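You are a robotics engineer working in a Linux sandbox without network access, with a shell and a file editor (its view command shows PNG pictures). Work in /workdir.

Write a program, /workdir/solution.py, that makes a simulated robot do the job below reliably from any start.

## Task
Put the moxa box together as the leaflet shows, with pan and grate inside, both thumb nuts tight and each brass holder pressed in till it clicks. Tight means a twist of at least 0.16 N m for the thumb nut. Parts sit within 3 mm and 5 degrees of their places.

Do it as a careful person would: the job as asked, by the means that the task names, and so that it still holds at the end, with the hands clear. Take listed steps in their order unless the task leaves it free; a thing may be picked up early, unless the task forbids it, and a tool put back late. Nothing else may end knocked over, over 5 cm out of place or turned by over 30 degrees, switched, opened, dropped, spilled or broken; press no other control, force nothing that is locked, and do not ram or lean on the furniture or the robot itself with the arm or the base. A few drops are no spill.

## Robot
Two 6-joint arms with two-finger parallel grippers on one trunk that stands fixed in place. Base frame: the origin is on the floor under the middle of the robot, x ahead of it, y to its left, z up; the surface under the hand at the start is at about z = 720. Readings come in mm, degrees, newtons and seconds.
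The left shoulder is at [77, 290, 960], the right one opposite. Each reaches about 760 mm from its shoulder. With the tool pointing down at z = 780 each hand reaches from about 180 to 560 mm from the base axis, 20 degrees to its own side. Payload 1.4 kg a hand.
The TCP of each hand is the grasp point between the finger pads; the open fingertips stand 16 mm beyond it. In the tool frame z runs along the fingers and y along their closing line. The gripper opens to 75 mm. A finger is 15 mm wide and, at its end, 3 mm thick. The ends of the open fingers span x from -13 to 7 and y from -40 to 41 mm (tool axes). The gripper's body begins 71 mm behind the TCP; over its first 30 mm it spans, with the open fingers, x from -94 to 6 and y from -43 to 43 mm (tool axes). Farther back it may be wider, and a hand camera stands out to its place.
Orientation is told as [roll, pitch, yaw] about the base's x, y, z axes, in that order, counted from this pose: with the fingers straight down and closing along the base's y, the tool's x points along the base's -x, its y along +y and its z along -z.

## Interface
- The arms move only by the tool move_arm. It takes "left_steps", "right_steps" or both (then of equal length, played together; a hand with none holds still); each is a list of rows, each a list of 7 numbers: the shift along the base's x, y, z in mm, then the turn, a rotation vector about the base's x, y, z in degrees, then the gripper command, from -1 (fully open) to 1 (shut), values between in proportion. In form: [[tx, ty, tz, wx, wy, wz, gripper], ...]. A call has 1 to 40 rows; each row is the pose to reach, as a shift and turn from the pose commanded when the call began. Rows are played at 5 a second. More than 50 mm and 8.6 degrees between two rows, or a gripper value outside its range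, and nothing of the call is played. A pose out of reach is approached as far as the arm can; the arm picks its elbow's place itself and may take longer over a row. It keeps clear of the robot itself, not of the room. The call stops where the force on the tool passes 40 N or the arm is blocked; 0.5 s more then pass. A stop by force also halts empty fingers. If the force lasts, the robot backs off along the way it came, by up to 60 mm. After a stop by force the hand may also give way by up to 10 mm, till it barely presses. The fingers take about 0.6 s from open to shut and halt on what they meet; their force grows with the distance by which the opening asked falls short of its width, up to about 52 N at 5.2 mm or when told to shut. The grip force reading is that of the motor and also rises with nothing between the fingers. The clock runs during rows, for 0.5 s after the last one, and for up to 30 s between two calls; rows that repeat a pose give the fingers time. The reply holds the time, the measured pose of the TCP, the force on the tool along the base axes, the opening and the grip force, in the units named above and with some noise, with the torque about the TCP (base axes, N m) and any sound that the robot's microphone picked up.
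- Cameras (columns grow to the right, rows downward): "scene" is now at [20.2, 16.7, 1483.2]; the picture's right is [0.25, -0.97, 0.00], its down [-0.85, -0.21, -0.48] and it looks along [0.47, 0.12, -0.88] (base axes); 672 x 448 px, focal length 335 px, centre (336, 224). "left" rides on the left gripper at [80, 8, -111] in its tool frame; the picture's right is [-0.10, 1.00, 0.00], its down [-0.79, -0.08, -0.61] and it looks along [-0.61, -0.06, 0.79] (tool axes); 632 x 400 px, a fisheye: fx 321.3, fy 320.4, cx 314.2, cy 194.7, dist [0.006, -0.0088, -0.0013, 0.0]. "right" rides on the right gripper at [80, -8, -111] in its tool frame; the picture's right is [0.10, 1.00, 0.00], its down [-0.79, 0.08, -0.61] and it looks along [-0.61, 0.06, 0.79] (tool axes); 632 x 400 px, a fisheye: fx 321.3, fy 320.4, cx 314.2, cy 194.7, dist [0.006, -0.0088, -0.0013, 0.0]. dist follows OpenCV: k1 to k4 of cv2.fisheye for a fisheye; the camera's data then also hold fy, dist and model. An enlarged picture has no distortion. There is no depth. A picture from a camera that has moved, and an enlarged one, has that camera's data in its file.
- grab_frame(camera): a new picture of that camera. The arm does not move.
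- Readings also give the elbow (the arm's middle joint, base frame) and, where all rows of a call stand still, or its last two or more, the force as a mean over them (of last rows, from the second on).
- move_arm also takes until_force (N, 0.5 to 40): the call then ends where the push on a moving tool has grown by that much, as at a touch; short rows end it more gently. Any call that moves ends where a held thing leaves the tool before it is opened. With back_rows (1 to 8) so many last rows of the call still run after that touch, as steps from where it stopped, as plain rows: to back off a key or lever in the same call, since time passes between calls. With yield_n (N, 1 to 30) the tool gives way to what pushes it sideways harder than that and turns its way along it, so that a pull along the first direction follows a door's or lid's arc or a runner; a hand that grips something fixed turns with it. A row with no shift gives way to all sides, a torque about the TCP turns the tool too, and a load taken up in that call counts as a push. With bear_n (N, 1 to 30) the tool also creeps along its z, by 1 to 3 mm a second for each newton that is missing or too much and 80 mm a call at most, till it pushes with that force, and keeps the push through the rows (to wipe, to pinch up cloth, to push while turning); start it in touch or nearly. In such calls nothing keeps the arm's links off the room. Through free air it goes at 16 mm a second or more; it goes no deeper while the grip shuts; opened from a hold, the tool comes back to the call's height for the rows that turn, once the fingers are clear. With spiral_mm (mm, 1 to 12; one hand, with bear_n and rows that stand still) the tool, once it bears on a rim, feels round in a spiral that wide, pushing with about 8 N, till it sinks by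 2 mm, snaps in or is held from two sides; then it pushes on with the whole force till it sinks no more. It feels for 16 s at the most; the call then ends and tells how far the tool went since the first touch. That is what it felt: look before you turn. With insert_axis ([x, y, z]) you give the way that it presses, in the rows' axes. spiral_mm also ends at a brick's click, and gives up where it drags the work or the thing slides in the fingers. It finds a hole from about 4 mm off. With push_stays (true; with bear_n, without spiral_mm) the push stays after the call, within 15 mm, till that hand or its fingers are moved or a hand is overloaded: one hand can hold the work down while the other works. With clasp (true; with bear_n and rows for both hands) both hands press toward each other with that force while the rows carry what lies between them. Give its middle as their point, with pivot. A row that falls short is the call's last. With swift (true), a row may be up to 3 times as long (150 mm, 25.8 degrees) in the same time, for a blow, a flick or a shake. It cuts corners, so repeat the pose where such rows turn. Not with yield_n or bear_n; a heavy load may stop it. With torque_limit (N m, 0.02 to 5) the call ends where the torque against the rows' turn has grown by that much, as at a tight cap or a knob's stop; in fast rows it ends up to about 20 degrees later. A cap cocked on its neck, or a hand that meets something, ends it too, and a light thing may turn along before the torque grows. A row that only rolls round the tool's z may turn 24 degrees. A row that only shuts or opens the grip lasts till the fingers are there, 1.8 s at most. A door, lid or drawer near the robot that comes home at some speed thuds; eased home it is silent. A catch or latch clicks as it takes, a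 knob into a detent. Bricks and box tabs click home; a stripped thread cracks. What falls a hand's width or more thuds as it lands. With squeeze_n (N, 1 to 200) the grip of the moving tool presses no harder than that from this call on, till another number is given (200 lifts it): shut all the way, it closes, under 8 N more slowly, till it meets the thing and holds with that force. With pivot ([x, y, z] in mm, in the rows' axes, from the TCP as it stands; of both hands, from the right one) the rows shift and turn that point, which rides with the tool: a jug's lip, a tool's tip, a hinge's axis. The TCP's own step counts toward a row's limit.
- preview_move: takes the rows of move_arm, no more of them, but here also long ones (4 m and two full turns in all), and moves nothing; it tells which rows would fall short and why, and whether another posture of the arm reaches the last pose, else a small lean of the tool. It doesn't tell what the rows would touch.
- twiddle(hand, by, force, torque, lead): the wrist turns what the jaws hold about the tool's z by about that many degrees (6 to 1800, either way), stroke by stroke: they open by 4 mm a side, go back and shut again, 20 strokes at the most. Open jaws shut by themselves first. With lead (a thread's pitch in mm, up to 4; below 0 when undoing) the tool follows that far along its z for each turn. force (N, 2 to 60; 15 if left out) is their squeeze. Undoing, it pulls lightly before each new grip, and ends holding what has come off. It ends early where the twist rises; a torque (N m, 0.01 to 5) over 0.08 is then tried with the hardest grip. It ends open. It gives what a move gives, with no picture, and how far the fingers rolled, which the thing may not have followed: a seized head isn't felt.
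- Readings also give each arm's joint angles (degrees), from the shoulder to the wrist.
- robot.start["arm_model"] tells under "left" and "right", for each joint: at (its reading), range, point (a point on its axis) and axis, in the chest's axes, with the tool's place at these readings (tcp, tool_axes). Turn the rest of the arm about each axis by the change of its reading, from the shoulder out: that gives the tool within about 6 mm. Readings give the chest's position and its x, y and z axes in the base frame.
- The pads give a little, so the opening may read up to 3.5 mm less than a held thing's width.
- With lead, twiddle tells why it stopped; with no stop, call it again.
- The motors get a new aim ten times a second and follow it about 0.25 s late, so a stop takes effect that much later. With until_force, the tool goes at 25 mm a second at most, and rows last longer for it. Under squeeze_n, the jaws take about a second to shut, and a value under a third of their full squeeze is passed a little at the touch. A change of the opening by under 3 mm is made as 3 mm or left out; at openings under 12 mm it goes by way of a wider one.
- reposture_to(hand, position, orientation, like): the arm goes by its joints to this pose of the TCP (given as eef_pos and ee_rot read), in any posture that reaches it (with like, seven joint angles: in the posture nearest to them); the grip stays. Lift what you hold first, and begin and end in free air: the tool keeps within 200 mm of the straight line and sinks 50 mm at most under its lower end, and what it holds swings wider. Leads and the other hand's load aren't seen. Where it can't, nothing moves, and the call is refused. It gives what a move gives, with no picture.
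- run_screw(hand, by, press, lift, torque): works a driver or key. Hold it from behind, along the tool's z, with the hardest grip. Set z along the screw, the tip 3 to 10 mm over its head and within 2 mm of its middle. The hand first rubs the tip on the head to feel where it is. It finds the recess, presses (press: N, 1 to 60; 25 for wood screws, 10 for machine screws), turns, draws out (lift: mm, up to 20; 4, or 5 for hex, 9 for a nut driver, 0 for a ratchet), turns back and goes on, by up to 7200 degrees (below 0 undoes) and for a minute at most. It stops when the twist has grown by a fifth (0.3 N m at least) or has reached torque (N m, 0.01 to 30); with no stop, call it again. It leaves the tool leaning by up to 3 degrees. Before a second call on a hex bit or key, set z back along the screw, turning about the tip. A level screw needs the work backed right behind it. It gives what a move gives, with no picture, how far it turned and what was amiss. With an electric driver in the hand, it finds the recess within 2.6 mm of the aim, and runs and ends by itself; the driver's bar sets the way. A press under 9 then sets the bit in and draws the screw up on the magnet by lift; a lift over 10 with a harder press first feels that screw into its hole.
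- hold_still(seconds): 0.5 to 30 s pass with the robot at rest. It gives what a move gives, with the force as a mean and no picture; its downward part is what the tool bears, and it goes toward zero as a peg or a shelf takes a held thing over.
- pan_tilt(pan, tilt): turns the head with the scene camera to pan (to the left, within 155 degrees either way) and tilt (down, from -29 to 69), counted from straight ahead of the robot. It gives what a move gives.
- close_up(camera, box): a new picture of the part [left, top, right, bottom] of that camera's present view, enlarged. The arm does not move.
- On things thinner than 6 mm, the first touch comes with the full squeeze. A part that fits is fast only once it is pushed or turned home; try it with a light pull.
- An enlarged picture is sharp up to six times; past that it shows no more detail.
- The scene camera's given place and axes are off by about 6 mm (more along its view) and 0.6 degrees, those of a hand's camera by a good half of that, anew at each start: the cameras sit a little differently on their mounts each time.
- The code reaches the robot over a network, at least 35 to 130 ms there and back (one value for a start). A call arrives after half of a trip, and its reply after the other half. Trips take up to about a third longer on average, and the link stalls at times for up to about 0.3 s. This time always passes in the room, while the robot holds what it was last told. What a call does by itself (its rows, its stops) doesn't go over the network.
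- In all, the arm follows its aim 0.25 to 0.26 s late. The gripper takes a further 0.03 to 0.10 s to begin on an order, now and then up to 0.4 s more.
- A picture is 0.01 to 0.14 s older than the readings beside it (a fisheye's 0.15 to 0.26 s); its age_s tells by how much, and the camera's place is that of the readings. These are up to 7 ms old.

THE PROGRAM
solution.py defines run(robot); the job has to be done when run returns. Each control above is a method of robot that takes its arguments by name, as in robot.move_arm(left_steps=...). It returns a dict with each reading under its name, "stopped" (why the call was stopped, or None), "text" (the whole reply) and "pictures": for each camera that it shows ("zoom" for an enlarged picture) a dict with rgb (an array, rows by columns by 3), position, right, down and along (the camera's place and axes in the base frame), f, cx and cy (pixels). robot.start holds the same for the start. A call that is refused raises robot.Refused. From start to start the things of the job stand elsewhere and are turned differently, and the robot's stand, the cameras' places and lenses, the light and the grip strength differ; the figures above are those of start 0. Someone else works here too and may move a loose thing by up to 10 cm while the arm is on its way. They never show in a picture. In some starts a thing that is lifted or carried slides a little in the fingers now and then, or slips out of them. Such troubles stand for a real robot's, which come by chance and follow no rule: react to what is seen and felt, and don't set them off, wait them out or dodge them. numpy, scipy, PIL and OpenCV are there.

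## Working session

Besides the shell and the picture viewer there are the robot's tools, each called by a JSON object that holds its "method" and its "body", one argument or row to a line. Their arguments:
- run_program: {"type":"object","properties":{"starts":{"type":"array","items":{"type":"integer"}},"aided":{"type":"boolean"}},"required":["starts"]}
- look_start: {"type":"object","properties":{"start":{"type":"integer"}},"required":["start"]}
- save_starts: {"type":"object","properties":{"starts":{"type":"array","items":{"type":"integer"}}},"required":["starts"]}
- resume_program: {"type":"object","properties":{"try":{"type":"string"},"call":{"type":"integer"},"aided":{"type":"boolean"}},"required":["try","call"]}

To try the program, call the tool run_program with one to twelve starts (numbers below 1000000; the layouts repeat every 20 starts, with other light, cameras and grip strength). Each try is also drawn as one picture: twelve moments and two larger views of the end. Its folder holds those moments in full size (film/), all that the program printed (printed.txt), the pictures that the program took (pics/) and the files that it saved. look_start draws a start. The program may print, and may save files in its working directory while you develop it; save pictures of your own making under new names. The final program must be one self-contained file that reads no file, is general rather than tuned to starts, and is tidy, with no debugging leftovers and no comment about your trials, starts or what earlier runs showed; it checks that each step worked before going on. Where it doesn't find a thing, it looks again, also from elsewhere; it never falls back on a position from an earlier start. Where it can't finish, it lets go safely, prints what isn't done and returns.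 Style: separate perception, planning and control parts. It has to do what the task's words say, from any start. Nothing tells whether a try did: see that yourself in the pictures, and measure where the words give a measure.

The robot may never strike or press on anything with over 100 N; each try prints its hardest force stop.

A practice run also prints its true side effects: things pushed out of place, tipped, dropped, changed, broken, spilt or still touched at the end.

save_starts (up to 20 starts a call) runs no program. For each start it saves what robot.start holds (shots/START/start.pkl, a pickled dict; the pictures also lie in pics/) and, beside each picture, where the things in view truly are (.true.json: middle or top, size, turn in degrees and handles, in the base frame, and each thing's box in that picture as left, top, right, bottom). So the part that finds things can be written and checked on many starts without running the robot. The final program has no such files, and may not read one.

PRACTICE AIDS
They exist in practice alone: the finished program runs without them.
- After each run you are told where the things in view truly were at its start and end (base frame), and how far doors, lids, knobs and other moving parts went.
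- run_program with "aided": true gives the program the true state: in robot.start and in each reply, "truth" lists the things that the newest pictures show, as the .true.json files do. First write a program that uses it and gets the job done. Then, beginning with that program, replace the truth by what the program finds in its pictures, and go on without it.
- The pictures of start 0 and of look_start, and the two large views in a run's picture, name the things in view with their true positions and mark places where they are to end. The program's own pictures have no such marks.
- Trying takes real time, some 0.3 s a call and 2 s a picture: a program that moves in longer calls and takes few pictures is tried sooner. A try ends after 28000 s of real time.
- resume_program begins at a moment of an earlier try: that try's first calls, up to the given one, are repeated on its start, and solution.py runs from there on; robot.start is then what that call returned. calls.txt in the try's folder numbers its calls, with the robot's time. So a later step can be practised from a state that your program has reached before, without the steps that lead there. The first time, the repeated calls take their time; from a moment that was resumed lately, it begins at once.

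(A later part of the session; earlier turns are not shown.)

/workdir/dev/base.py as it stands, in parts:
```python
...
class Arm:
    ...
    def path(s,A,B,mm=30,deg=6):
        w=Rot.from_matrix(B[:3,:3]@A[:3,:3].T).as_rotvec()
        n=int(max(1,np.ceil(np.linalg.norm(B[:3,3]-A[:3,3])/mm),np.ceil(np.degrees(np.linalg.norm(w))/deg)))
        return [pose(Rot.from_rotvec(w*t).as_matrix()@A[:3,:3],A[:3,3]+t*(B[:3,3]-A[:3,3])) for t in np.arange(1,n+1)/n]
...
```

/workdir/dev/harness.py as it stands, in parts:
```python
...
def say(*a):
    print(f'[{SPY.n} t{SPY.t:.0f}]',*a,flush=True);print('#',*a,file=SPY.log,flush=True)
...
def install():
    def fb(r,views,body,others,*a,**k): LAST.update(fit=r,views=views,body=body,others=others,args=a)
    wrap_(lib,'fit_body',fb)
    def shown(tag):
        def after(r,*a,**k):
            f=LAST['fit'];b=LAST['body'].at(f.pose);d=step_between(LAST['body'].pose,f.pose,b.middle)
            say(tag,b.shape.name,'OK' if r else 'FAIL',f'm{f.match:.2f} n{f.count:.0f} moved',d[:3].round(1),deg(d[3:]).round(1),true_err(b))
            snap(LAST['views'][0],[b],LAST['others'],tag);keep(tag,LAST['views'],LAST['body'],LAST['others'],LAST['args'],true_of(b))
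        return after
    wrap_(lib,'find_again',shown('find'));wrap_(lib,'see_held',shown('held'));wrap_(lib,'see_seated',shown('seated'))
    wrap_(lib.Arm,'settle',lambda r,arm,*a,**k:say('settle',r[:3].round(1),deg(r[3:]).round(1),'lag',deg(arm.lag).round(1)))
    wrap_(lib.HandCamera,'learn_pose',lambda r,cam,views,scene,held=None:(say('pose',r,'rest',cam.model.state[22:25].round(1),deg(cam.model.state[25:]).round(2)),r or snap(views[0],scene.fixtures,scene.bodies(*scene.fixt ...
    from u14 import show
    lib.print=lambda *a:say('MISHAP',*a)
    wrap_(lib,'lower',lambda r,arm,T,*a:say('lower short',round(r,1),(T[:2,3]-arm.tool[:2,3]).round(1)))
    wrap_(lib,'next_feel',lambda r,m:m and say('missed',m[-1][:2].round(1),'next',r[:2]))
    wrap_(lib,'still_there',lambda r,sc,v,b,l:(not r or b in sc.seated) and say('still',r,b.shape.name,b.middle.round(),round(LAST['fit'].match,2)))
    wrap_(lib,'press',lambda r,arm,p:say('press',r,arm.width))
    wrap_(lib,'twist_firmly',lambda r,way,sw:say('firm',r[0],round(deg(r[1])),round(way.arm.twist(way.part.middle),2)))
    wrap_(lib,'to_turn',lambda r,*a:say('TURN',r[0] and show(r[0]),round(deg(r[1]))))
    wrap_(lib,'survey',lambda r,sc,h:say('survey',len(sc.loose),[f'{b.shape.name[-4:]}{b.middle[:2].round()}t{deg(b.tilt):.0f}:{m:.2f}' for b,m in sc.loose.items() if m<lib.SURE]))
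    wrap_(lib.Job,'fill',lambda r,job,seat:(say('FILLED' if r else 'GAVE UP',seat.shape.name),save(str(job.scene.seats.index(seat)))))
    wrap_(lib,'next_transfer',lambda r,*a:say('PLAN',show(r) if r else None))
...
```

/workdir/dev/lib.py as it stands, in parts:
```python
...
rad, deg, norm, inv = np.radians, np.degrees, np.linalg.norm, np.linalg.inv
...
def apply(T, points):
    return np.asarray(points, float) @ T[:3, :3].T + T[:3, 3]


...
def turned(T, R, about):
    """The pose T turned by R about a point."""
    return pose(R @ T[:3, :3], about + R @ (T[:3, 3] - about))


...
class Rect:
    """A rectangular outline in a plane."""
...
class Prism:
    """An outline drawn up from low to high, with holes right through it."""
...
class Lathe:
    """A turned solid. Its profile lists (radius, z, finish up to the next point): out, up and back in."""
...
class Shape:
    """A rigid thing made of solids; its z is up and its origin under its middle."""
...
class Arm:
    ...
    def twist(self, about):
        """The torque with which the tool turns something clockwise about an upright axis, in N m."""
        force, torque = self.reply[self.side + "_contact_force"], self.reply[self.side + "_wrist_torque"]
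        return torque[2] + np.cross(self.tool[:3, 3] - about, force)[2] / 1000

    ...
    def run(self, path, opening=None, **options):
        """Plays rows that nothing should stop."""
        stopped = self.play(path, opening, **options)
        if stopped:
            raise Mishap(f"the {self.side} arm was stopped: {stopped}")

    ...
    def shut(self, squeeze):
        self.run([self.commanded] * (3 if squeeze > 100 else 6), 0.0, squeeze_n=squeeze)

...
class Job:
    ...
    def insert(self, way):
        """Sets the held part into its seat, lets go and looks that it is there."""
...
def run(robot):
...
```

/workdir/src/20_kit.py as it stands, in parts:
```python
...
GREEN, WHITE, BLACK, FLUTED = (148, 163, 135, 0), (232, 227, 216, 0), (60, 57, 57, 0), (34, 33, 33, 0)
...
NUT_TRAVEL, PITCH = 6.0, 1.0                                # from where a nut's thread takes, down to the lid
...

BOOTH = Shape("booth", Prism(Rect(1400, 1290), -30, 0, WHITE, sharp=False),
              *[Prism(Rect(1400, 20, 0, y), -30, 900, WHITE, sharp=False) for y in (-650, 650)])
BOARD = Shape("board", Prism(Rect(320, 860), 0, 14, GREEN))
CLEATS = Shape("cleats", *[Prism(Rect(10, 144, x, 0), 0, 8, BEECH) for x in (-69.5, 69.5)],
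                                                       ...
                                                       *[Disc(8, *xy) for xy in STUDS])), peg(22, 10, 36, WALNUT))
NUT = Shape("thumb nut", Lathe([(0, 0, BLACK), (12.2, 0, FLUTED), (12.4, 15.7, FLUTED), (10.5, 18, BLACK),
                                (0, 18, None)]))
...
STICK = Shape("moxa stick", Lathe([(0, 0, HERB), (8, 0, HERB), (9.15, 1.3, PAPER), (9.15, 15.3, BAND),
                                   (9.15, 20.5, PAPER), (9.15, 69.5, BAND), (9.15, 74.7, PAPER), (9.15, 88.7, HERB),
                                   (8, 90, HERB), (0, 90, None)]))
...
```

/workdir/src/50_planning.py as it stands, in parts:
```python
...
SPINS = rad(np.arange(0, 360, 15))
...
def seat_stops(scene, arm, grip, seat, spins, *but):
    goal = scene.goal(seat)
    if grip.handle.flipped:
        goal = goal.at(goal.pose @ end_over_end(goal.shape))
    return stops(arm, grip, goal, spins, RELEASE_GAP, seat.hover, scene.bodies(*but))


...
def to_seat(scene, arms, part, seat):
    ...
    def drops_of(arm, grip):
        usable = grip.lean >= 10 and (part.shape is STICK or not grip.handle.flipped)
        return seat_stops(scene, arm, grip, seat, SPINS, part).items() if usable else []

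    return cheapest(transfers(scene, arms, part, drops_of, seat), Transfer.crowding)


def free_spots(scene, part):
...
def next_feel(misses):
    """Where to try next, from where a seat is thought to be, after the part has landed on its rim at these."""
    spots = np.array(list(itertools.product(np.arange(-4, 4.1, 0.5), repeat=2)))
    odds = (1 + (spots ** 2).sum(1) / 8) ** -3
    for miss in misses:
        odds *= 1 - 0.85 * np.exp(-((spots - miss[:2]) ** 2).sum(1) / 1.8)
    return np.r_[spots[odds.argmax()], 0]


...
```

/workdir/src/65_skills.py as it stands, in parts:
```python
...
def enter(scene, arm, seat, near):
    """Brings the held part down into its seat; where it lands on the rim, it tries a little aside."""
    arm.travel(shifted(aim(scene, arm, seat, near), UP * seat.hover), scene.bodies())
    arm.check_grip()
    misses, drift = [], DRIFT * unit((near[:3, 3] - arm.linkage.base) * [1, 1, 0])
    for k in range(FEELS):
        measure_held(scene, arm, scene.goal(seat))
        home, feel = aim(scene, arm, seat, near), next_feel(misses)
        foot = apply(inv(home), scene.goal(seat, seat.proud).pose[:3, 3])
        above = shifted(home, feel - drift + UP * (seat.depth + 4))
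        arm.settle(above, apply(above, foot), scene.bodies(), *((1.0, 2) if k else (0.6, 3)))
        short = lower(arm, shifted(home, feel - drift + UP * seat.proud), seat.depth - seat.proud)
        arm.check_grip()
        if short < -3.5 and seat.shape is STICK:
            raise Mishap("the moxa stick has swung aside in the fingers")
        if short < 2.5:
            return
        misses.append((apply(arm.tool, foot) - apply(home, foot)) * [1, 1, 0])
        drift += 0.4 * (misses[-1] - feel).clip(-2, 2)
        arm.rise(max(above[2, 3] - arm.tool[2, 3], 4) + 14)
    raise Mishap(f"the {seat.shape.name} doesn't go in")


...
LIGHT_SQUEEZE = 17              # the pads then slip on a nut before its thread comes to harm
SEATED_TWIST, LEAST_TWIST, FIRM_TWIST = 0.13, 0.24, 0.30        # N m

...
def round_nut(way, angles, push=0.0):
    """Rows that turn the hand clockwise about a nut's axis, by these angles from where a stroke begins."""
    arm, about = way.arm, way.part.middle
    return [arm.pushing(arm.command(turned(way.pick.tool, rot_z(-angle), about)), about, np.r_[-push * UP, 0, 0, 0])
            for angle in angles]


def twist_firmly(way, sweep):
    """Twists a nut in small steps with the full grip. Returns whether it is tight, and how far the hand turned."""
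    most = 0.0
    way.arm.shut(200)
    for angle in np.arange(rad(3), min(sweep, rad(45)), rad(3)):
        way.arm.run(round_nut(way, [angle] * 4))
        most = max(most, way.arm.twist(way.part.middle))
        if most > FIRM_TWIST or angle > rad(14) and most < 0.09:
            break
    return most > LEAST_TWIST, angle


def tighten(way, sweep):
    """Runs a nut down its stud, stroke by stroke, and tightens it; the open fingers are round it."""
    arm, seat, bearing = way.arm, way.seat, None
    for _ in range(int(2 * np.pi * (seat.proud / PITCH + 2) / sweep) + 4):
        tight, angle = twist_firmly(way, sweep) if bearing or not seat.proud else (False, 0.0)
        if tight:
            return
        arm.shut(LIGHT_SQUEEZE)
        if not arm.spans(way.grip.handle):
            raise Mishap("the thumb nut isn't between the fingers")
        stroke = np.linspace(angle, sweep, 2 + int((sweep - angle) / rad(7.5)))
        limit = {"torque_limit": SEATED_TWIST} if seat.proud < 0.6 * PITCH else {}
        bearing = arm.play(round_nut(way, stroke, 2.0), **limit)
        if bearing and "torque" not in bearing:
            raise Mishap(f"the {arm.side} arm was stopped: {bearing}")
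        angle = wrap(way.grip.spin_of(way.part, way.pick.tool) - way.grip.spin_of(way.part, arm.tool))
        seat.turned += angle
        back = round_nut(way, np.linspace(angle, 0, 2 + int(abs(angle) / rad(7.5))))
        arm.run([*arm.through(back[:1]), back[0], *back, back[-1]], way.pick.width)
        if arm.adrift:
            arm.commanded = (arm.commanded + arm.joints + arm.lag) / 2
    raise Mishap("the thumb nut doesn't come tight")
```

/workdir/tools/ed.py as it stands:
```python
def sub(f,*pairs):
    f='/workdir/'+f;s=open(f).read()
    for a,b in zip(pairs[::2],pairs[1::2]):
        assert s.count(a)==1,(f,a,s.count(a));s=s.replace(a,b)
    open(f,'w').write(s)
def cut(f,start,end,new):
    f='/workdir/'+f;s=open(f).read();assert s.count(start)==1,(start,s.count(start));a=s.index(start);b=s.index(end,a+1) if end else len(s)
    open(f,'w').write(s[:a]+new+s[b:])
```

```bash
cd /workdir; cat > /tmp/e1.py <<'E'
import sys; sys.path.insert(0,'/workdir/tools')
from ed import *
sub('src/20_kit.py','''Lathe([(0, 0, BLACK), (12.2, 0, FLUTED),''','''Lathe([(0, 0, BLACK), (12.4, 0, FLUTED),''',
'''BOOTH = Shape("booth", Prism(Rect(1400, 1290), -30, 0, WHITE, sharp=False),
''','''BOOTH = Shape("booth", Prism(Rect(1400, 1290), -30, 0, WHITE, sharp=False),
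              Prism(Rect(20, 1290, 450, 0), -30, 900, WHITE, sharp=False),
''')
sub('src/50_planning.py','''        usable = grip.lean >= 10 and (part.shape is STICK or not grip.handle.flipped)
        return seat_stops(scene, arm, grip, seat, SPINS, part).items() if usable else []
''','''        usable = grip.lean >= 10 and (part.shape is STICK or not grip.handle.flipped)
        found = seat_stops(scene, arm, grip, seat, SPINS, part) if usable else {}
        for stop in found.values():         # at a steep lean the camera sees a nut edge on, and judges it less well
            stop.cost += 0.02 * abs(grip.lean - 25) * (part.shape is NUT)
        return found.items()
''')
sub('src/65_skills.py','''        misses.append((apply(arm.tool, foot) - apply(home, foot)) * [1, 1, 0])
        drift += 0.4 * (misses[-1] - feel).clip(-2, 2)
''','''        landed = (apply(arm.tool, foot) - apply(home, foot)) * [1, 1, 0]
        misses += [feel, landed]
        if norm(landed - feel) < 2.5:       # else it has slid along the rim
            drift += 0.4 * (landed - feel)
''',
'SEATED_TWIST, LEAST_TWIST, FIRM_TWIST = 0.13, 0.24, 0.30 ','SEATED_TWIST, LEAST_TWIST, FIRM_TWIST = 0.13, 0.24, 0.33 ')
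sub('src/50_planning.py','odds *= 1 - 0.85 * np.exp','odds *= 1 - 0.65 * np.exp')
cut('src/65_skills.py','def twist_firmly','        arm.shut(LIGHT_SQUEEZE)','''def twist_firmly(way, sweep):
    """Twists a nut in small steps with the full grip. Returns the twist that it bore, and how far the hand turned."""
    twists = [0.0]
    way.arm.shut(200)
    for angle in np.arange(rad(3), min(sweep, rad(48)), rad(3)):
        way.arm.run(round_nut(way, [angle] * 4))
        twists.append(way.arm.twist(way.part.middle))
        borne = np.mean(sorted(twists)[-2:])
        if borne > FIRM_TWIST or angle > rad(14) and borne < 0.08:
            break
    return borne, angle


def tighten(way, sweep):
    """Runs a nut down its stud, stroke by stroke, and tightens it; the open fingers are round it."""
    arm, seat, bearing, borne = way.arm, way.seat, None, 0.0
    for _ in range(int(2 * np.pi * (seat.proud / PITCH + 2) / sweep) + 4):
        before, (borne, angle) = borne, twist_firmly(way, sweep) if bearing or not seat.proud else (0.0, 0.0)
        if borne > FIRM_TWIST or min(before, borne) > LEAST_TWIST:
            return
''')
sub('dev/harness.py',"say('firm',r[0],round(deg(r[1])),round(way.arm.twist(way.part.middle),2))","say('firm',r[0]>lib.FIRM_TWIST,round(deg(r[1])),round(r[0],2))")
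E
python3 /tmp/e1.py; python3 tools/build.py; python3 dev/u14.py 17 4 0 11 2 2>&1 | grep -E "start|nut|NONE"
```

```text
start 17 50.0 13
  19.3s l mb nut [314. 105.] t0 g0.7 pick az-0 ln15 c0.1+0.3 -> board az-30 ln15 c0.2+0.4 bend79
  2.5s r mb nut [398.  20.] t0 g0.7 pick az45 ln30 c0.0+0.2 -> seat az30 ln30 c0.1+0.4 bend44
  9.3s l mb nut [301.  16.] t87 g0.7 pick az-0 ln-13 c0.1+0.2 -> board az-90 ln-19 c3.6+0.4 bend101
  1.5s l mb nut [368. 260.] t81 g0.7 pick az90 ln-31 c0.3+0.3 -> seat az-15 ln50 c0.5+0.4 bend92
start 4 50.0 13
  2.2s r mb nut [362.  12.] t0 g0.7 pick az45 ln30 c0.0+0.2 -> seat az30 ln30 c0.1+0.4 bend44
  1.5s l mb nut [432.  63.] t0 g0.7 pick az-30 ln25 c0.0+0.2 -> seat az-15 ln25 c0.0+0.4 bend53
start 0 150.0 13
  1.5s l mb nut [419. 130.] t0 g0.7 pick az-30 ln25 c0.0+0.2 -> seat az-30 ln25 c0.0+0.4 bend41
  0.6s r mb nut [319. 183.] t87 g1.0 pick az180 ln-17 c1.7+0.2 -> seat az45 ln70 c0.9+0.9 bend36
start 11 150.0 13
  1.3s l mb nut [423. 240.] t0 g0.7 pick az-15 ln25 c0.0+0.2 -> seat az-30 ln25 c0.0+0.4 bend41
  9.5s l mb nut [305. 234.] t90 g0.7 pick az-0 ln-5 c0.0+0.2 -> board az-90 ln-14 c3.6+0.4 bend104
  1.6s l mb nut [368. 270.] t81 g0.7 pick az90 ln-31 c0.2+0.3 -> seat az-15 ln50 c0.5+0.4 bend99
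start 2 200.0 13
  1.6s l mb nut [365. 227.] t0 g0.7 pick az-15 ln25 c0.0+0.2 -> seat az-15 ln25 c0.0+0.4 bend52
  11.6s r mb nut [314. 210.] t40 g0.7 pick az154 ln-20 c0.3+0.2 -> board az30 ln30 c0.2+0.4 bend91
  2.3s l mb nut [398.  20.] t0 g0.7 pick az-45 ln25 c0.0+0.2 -> seat az-0 ln25 c0.0+0.4 bend65
```

```bash
cd /workdir; time python3 dev/u16.py 2>&1 | tail -70
```

```text
   no thumb nut edge 200 [315. 325. 732.] 92
   no thumb nut edge 200 [314.  11. 732.] -75
   no thumb nut edge 50 [314.   3. 732.] 103
   no thumb nut edge 200 [315. 289. 732.] 88
   no thumb nut edge 200 [315. 374. 732.] 88
   no thumb nut edge 150 [313.  85. 732.] -71
   no thumb nut edge 200 [313.  34. 732.] -62
   no thumb nut edge 150 [316. -27. 732.] 90
   no thumb nut edge 200 [314.  92. 732.] -80
   no thumb nut edge 200 [313. 232. 732.] -65
   no thumb nut edge 200 [313. 146. 732.] -71
thumb nut edge [inf 2.5 1.8 1.9 inf inf 1.7 inf inf inf inf inf inf inf inf 2.7]
   no thumb nut box 200 [480. 246. 746.] -85
   no thumb nut box 50 [480.  78. 746.] -94
thumb nut box [2.8 1.7 1.7 2.3 2.6 1.5 2.7 1.8 1.6 1.6 3.  2.3 3.6 2.1 inf inf]
   no thumb nut any 50 [595.   7. 746.] 97
   no thumb nut any 200 [449. -86. 746.] -47
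thumb nut any [0.9 1.5 inf 0.9 1.7 0.9 0.9 0.8 1.7 2.5 1.3 1.2 0.9 0.9 inf 1.2]
brass holder edge [2.2 1.5 1.3 1.4 1.2 1.4 1.3 1.5 1.4 1.4 1.5 1.3 1.3 1.3 1.4 1.6]
brass holder box [2.1 2.1 1.6 1.7 1.5 2.2 1.3 2.1 1.9 2.2 1.2 2.1 2.1 2.3 1.8 1.4]
brass holder any [1.7 1.1 1.1 1.3 1.  1.1 1.2 1.  1.1 1.9 1.2 1.  0.8 1.1 1.1 0.7]
   no moxa stick edge 200 [317. 270. 729.] 92
   no moxa stick edge 150 [313. 103. 729.] 83
   no moxa stick edge 200 [313. 118. 729.] -84
   no moxa stick edge 150 [312. 255. 729.] 82
   no moxa stick edge 50 [314. -38. 729.] -85
moxa stick edge [inf 1.2 inf 1.7 1.7 1.3 1.8 1.3 inf inf 1.3 1.3 1.8 1.8 inf 1.3]
   no moxa stick box 200 [481. 168. 743.] -86
   no moxa stick box 150 [482. 101. 743.] 92
   no moxa stick box 150 [479.  83. 743.] 96
   no moxa stick box 150 [479.  98. 743.] 83
   no moxa stick box 200 [478. 156. 743.] 82
   no moxa stick box 200 [476. 165. 743.] 80
moxa stick box [inf inf inf 1.4 1.8 inf 2.  1.4 1.7 inf 1.4 1.8 1.4 1.7 1.5 inf]
   no moxa stick any 150 [582. -69. 743.] -66
moxa stick any [1.3 1.2 1.3 1.3 1.2 1.2 1.6 0.9 1.7 1.9 1.7 1.2 inf 1.7 1.3 1.3]
real	2m29.796s
user	2m29.088s
sys	0m0.062s
```

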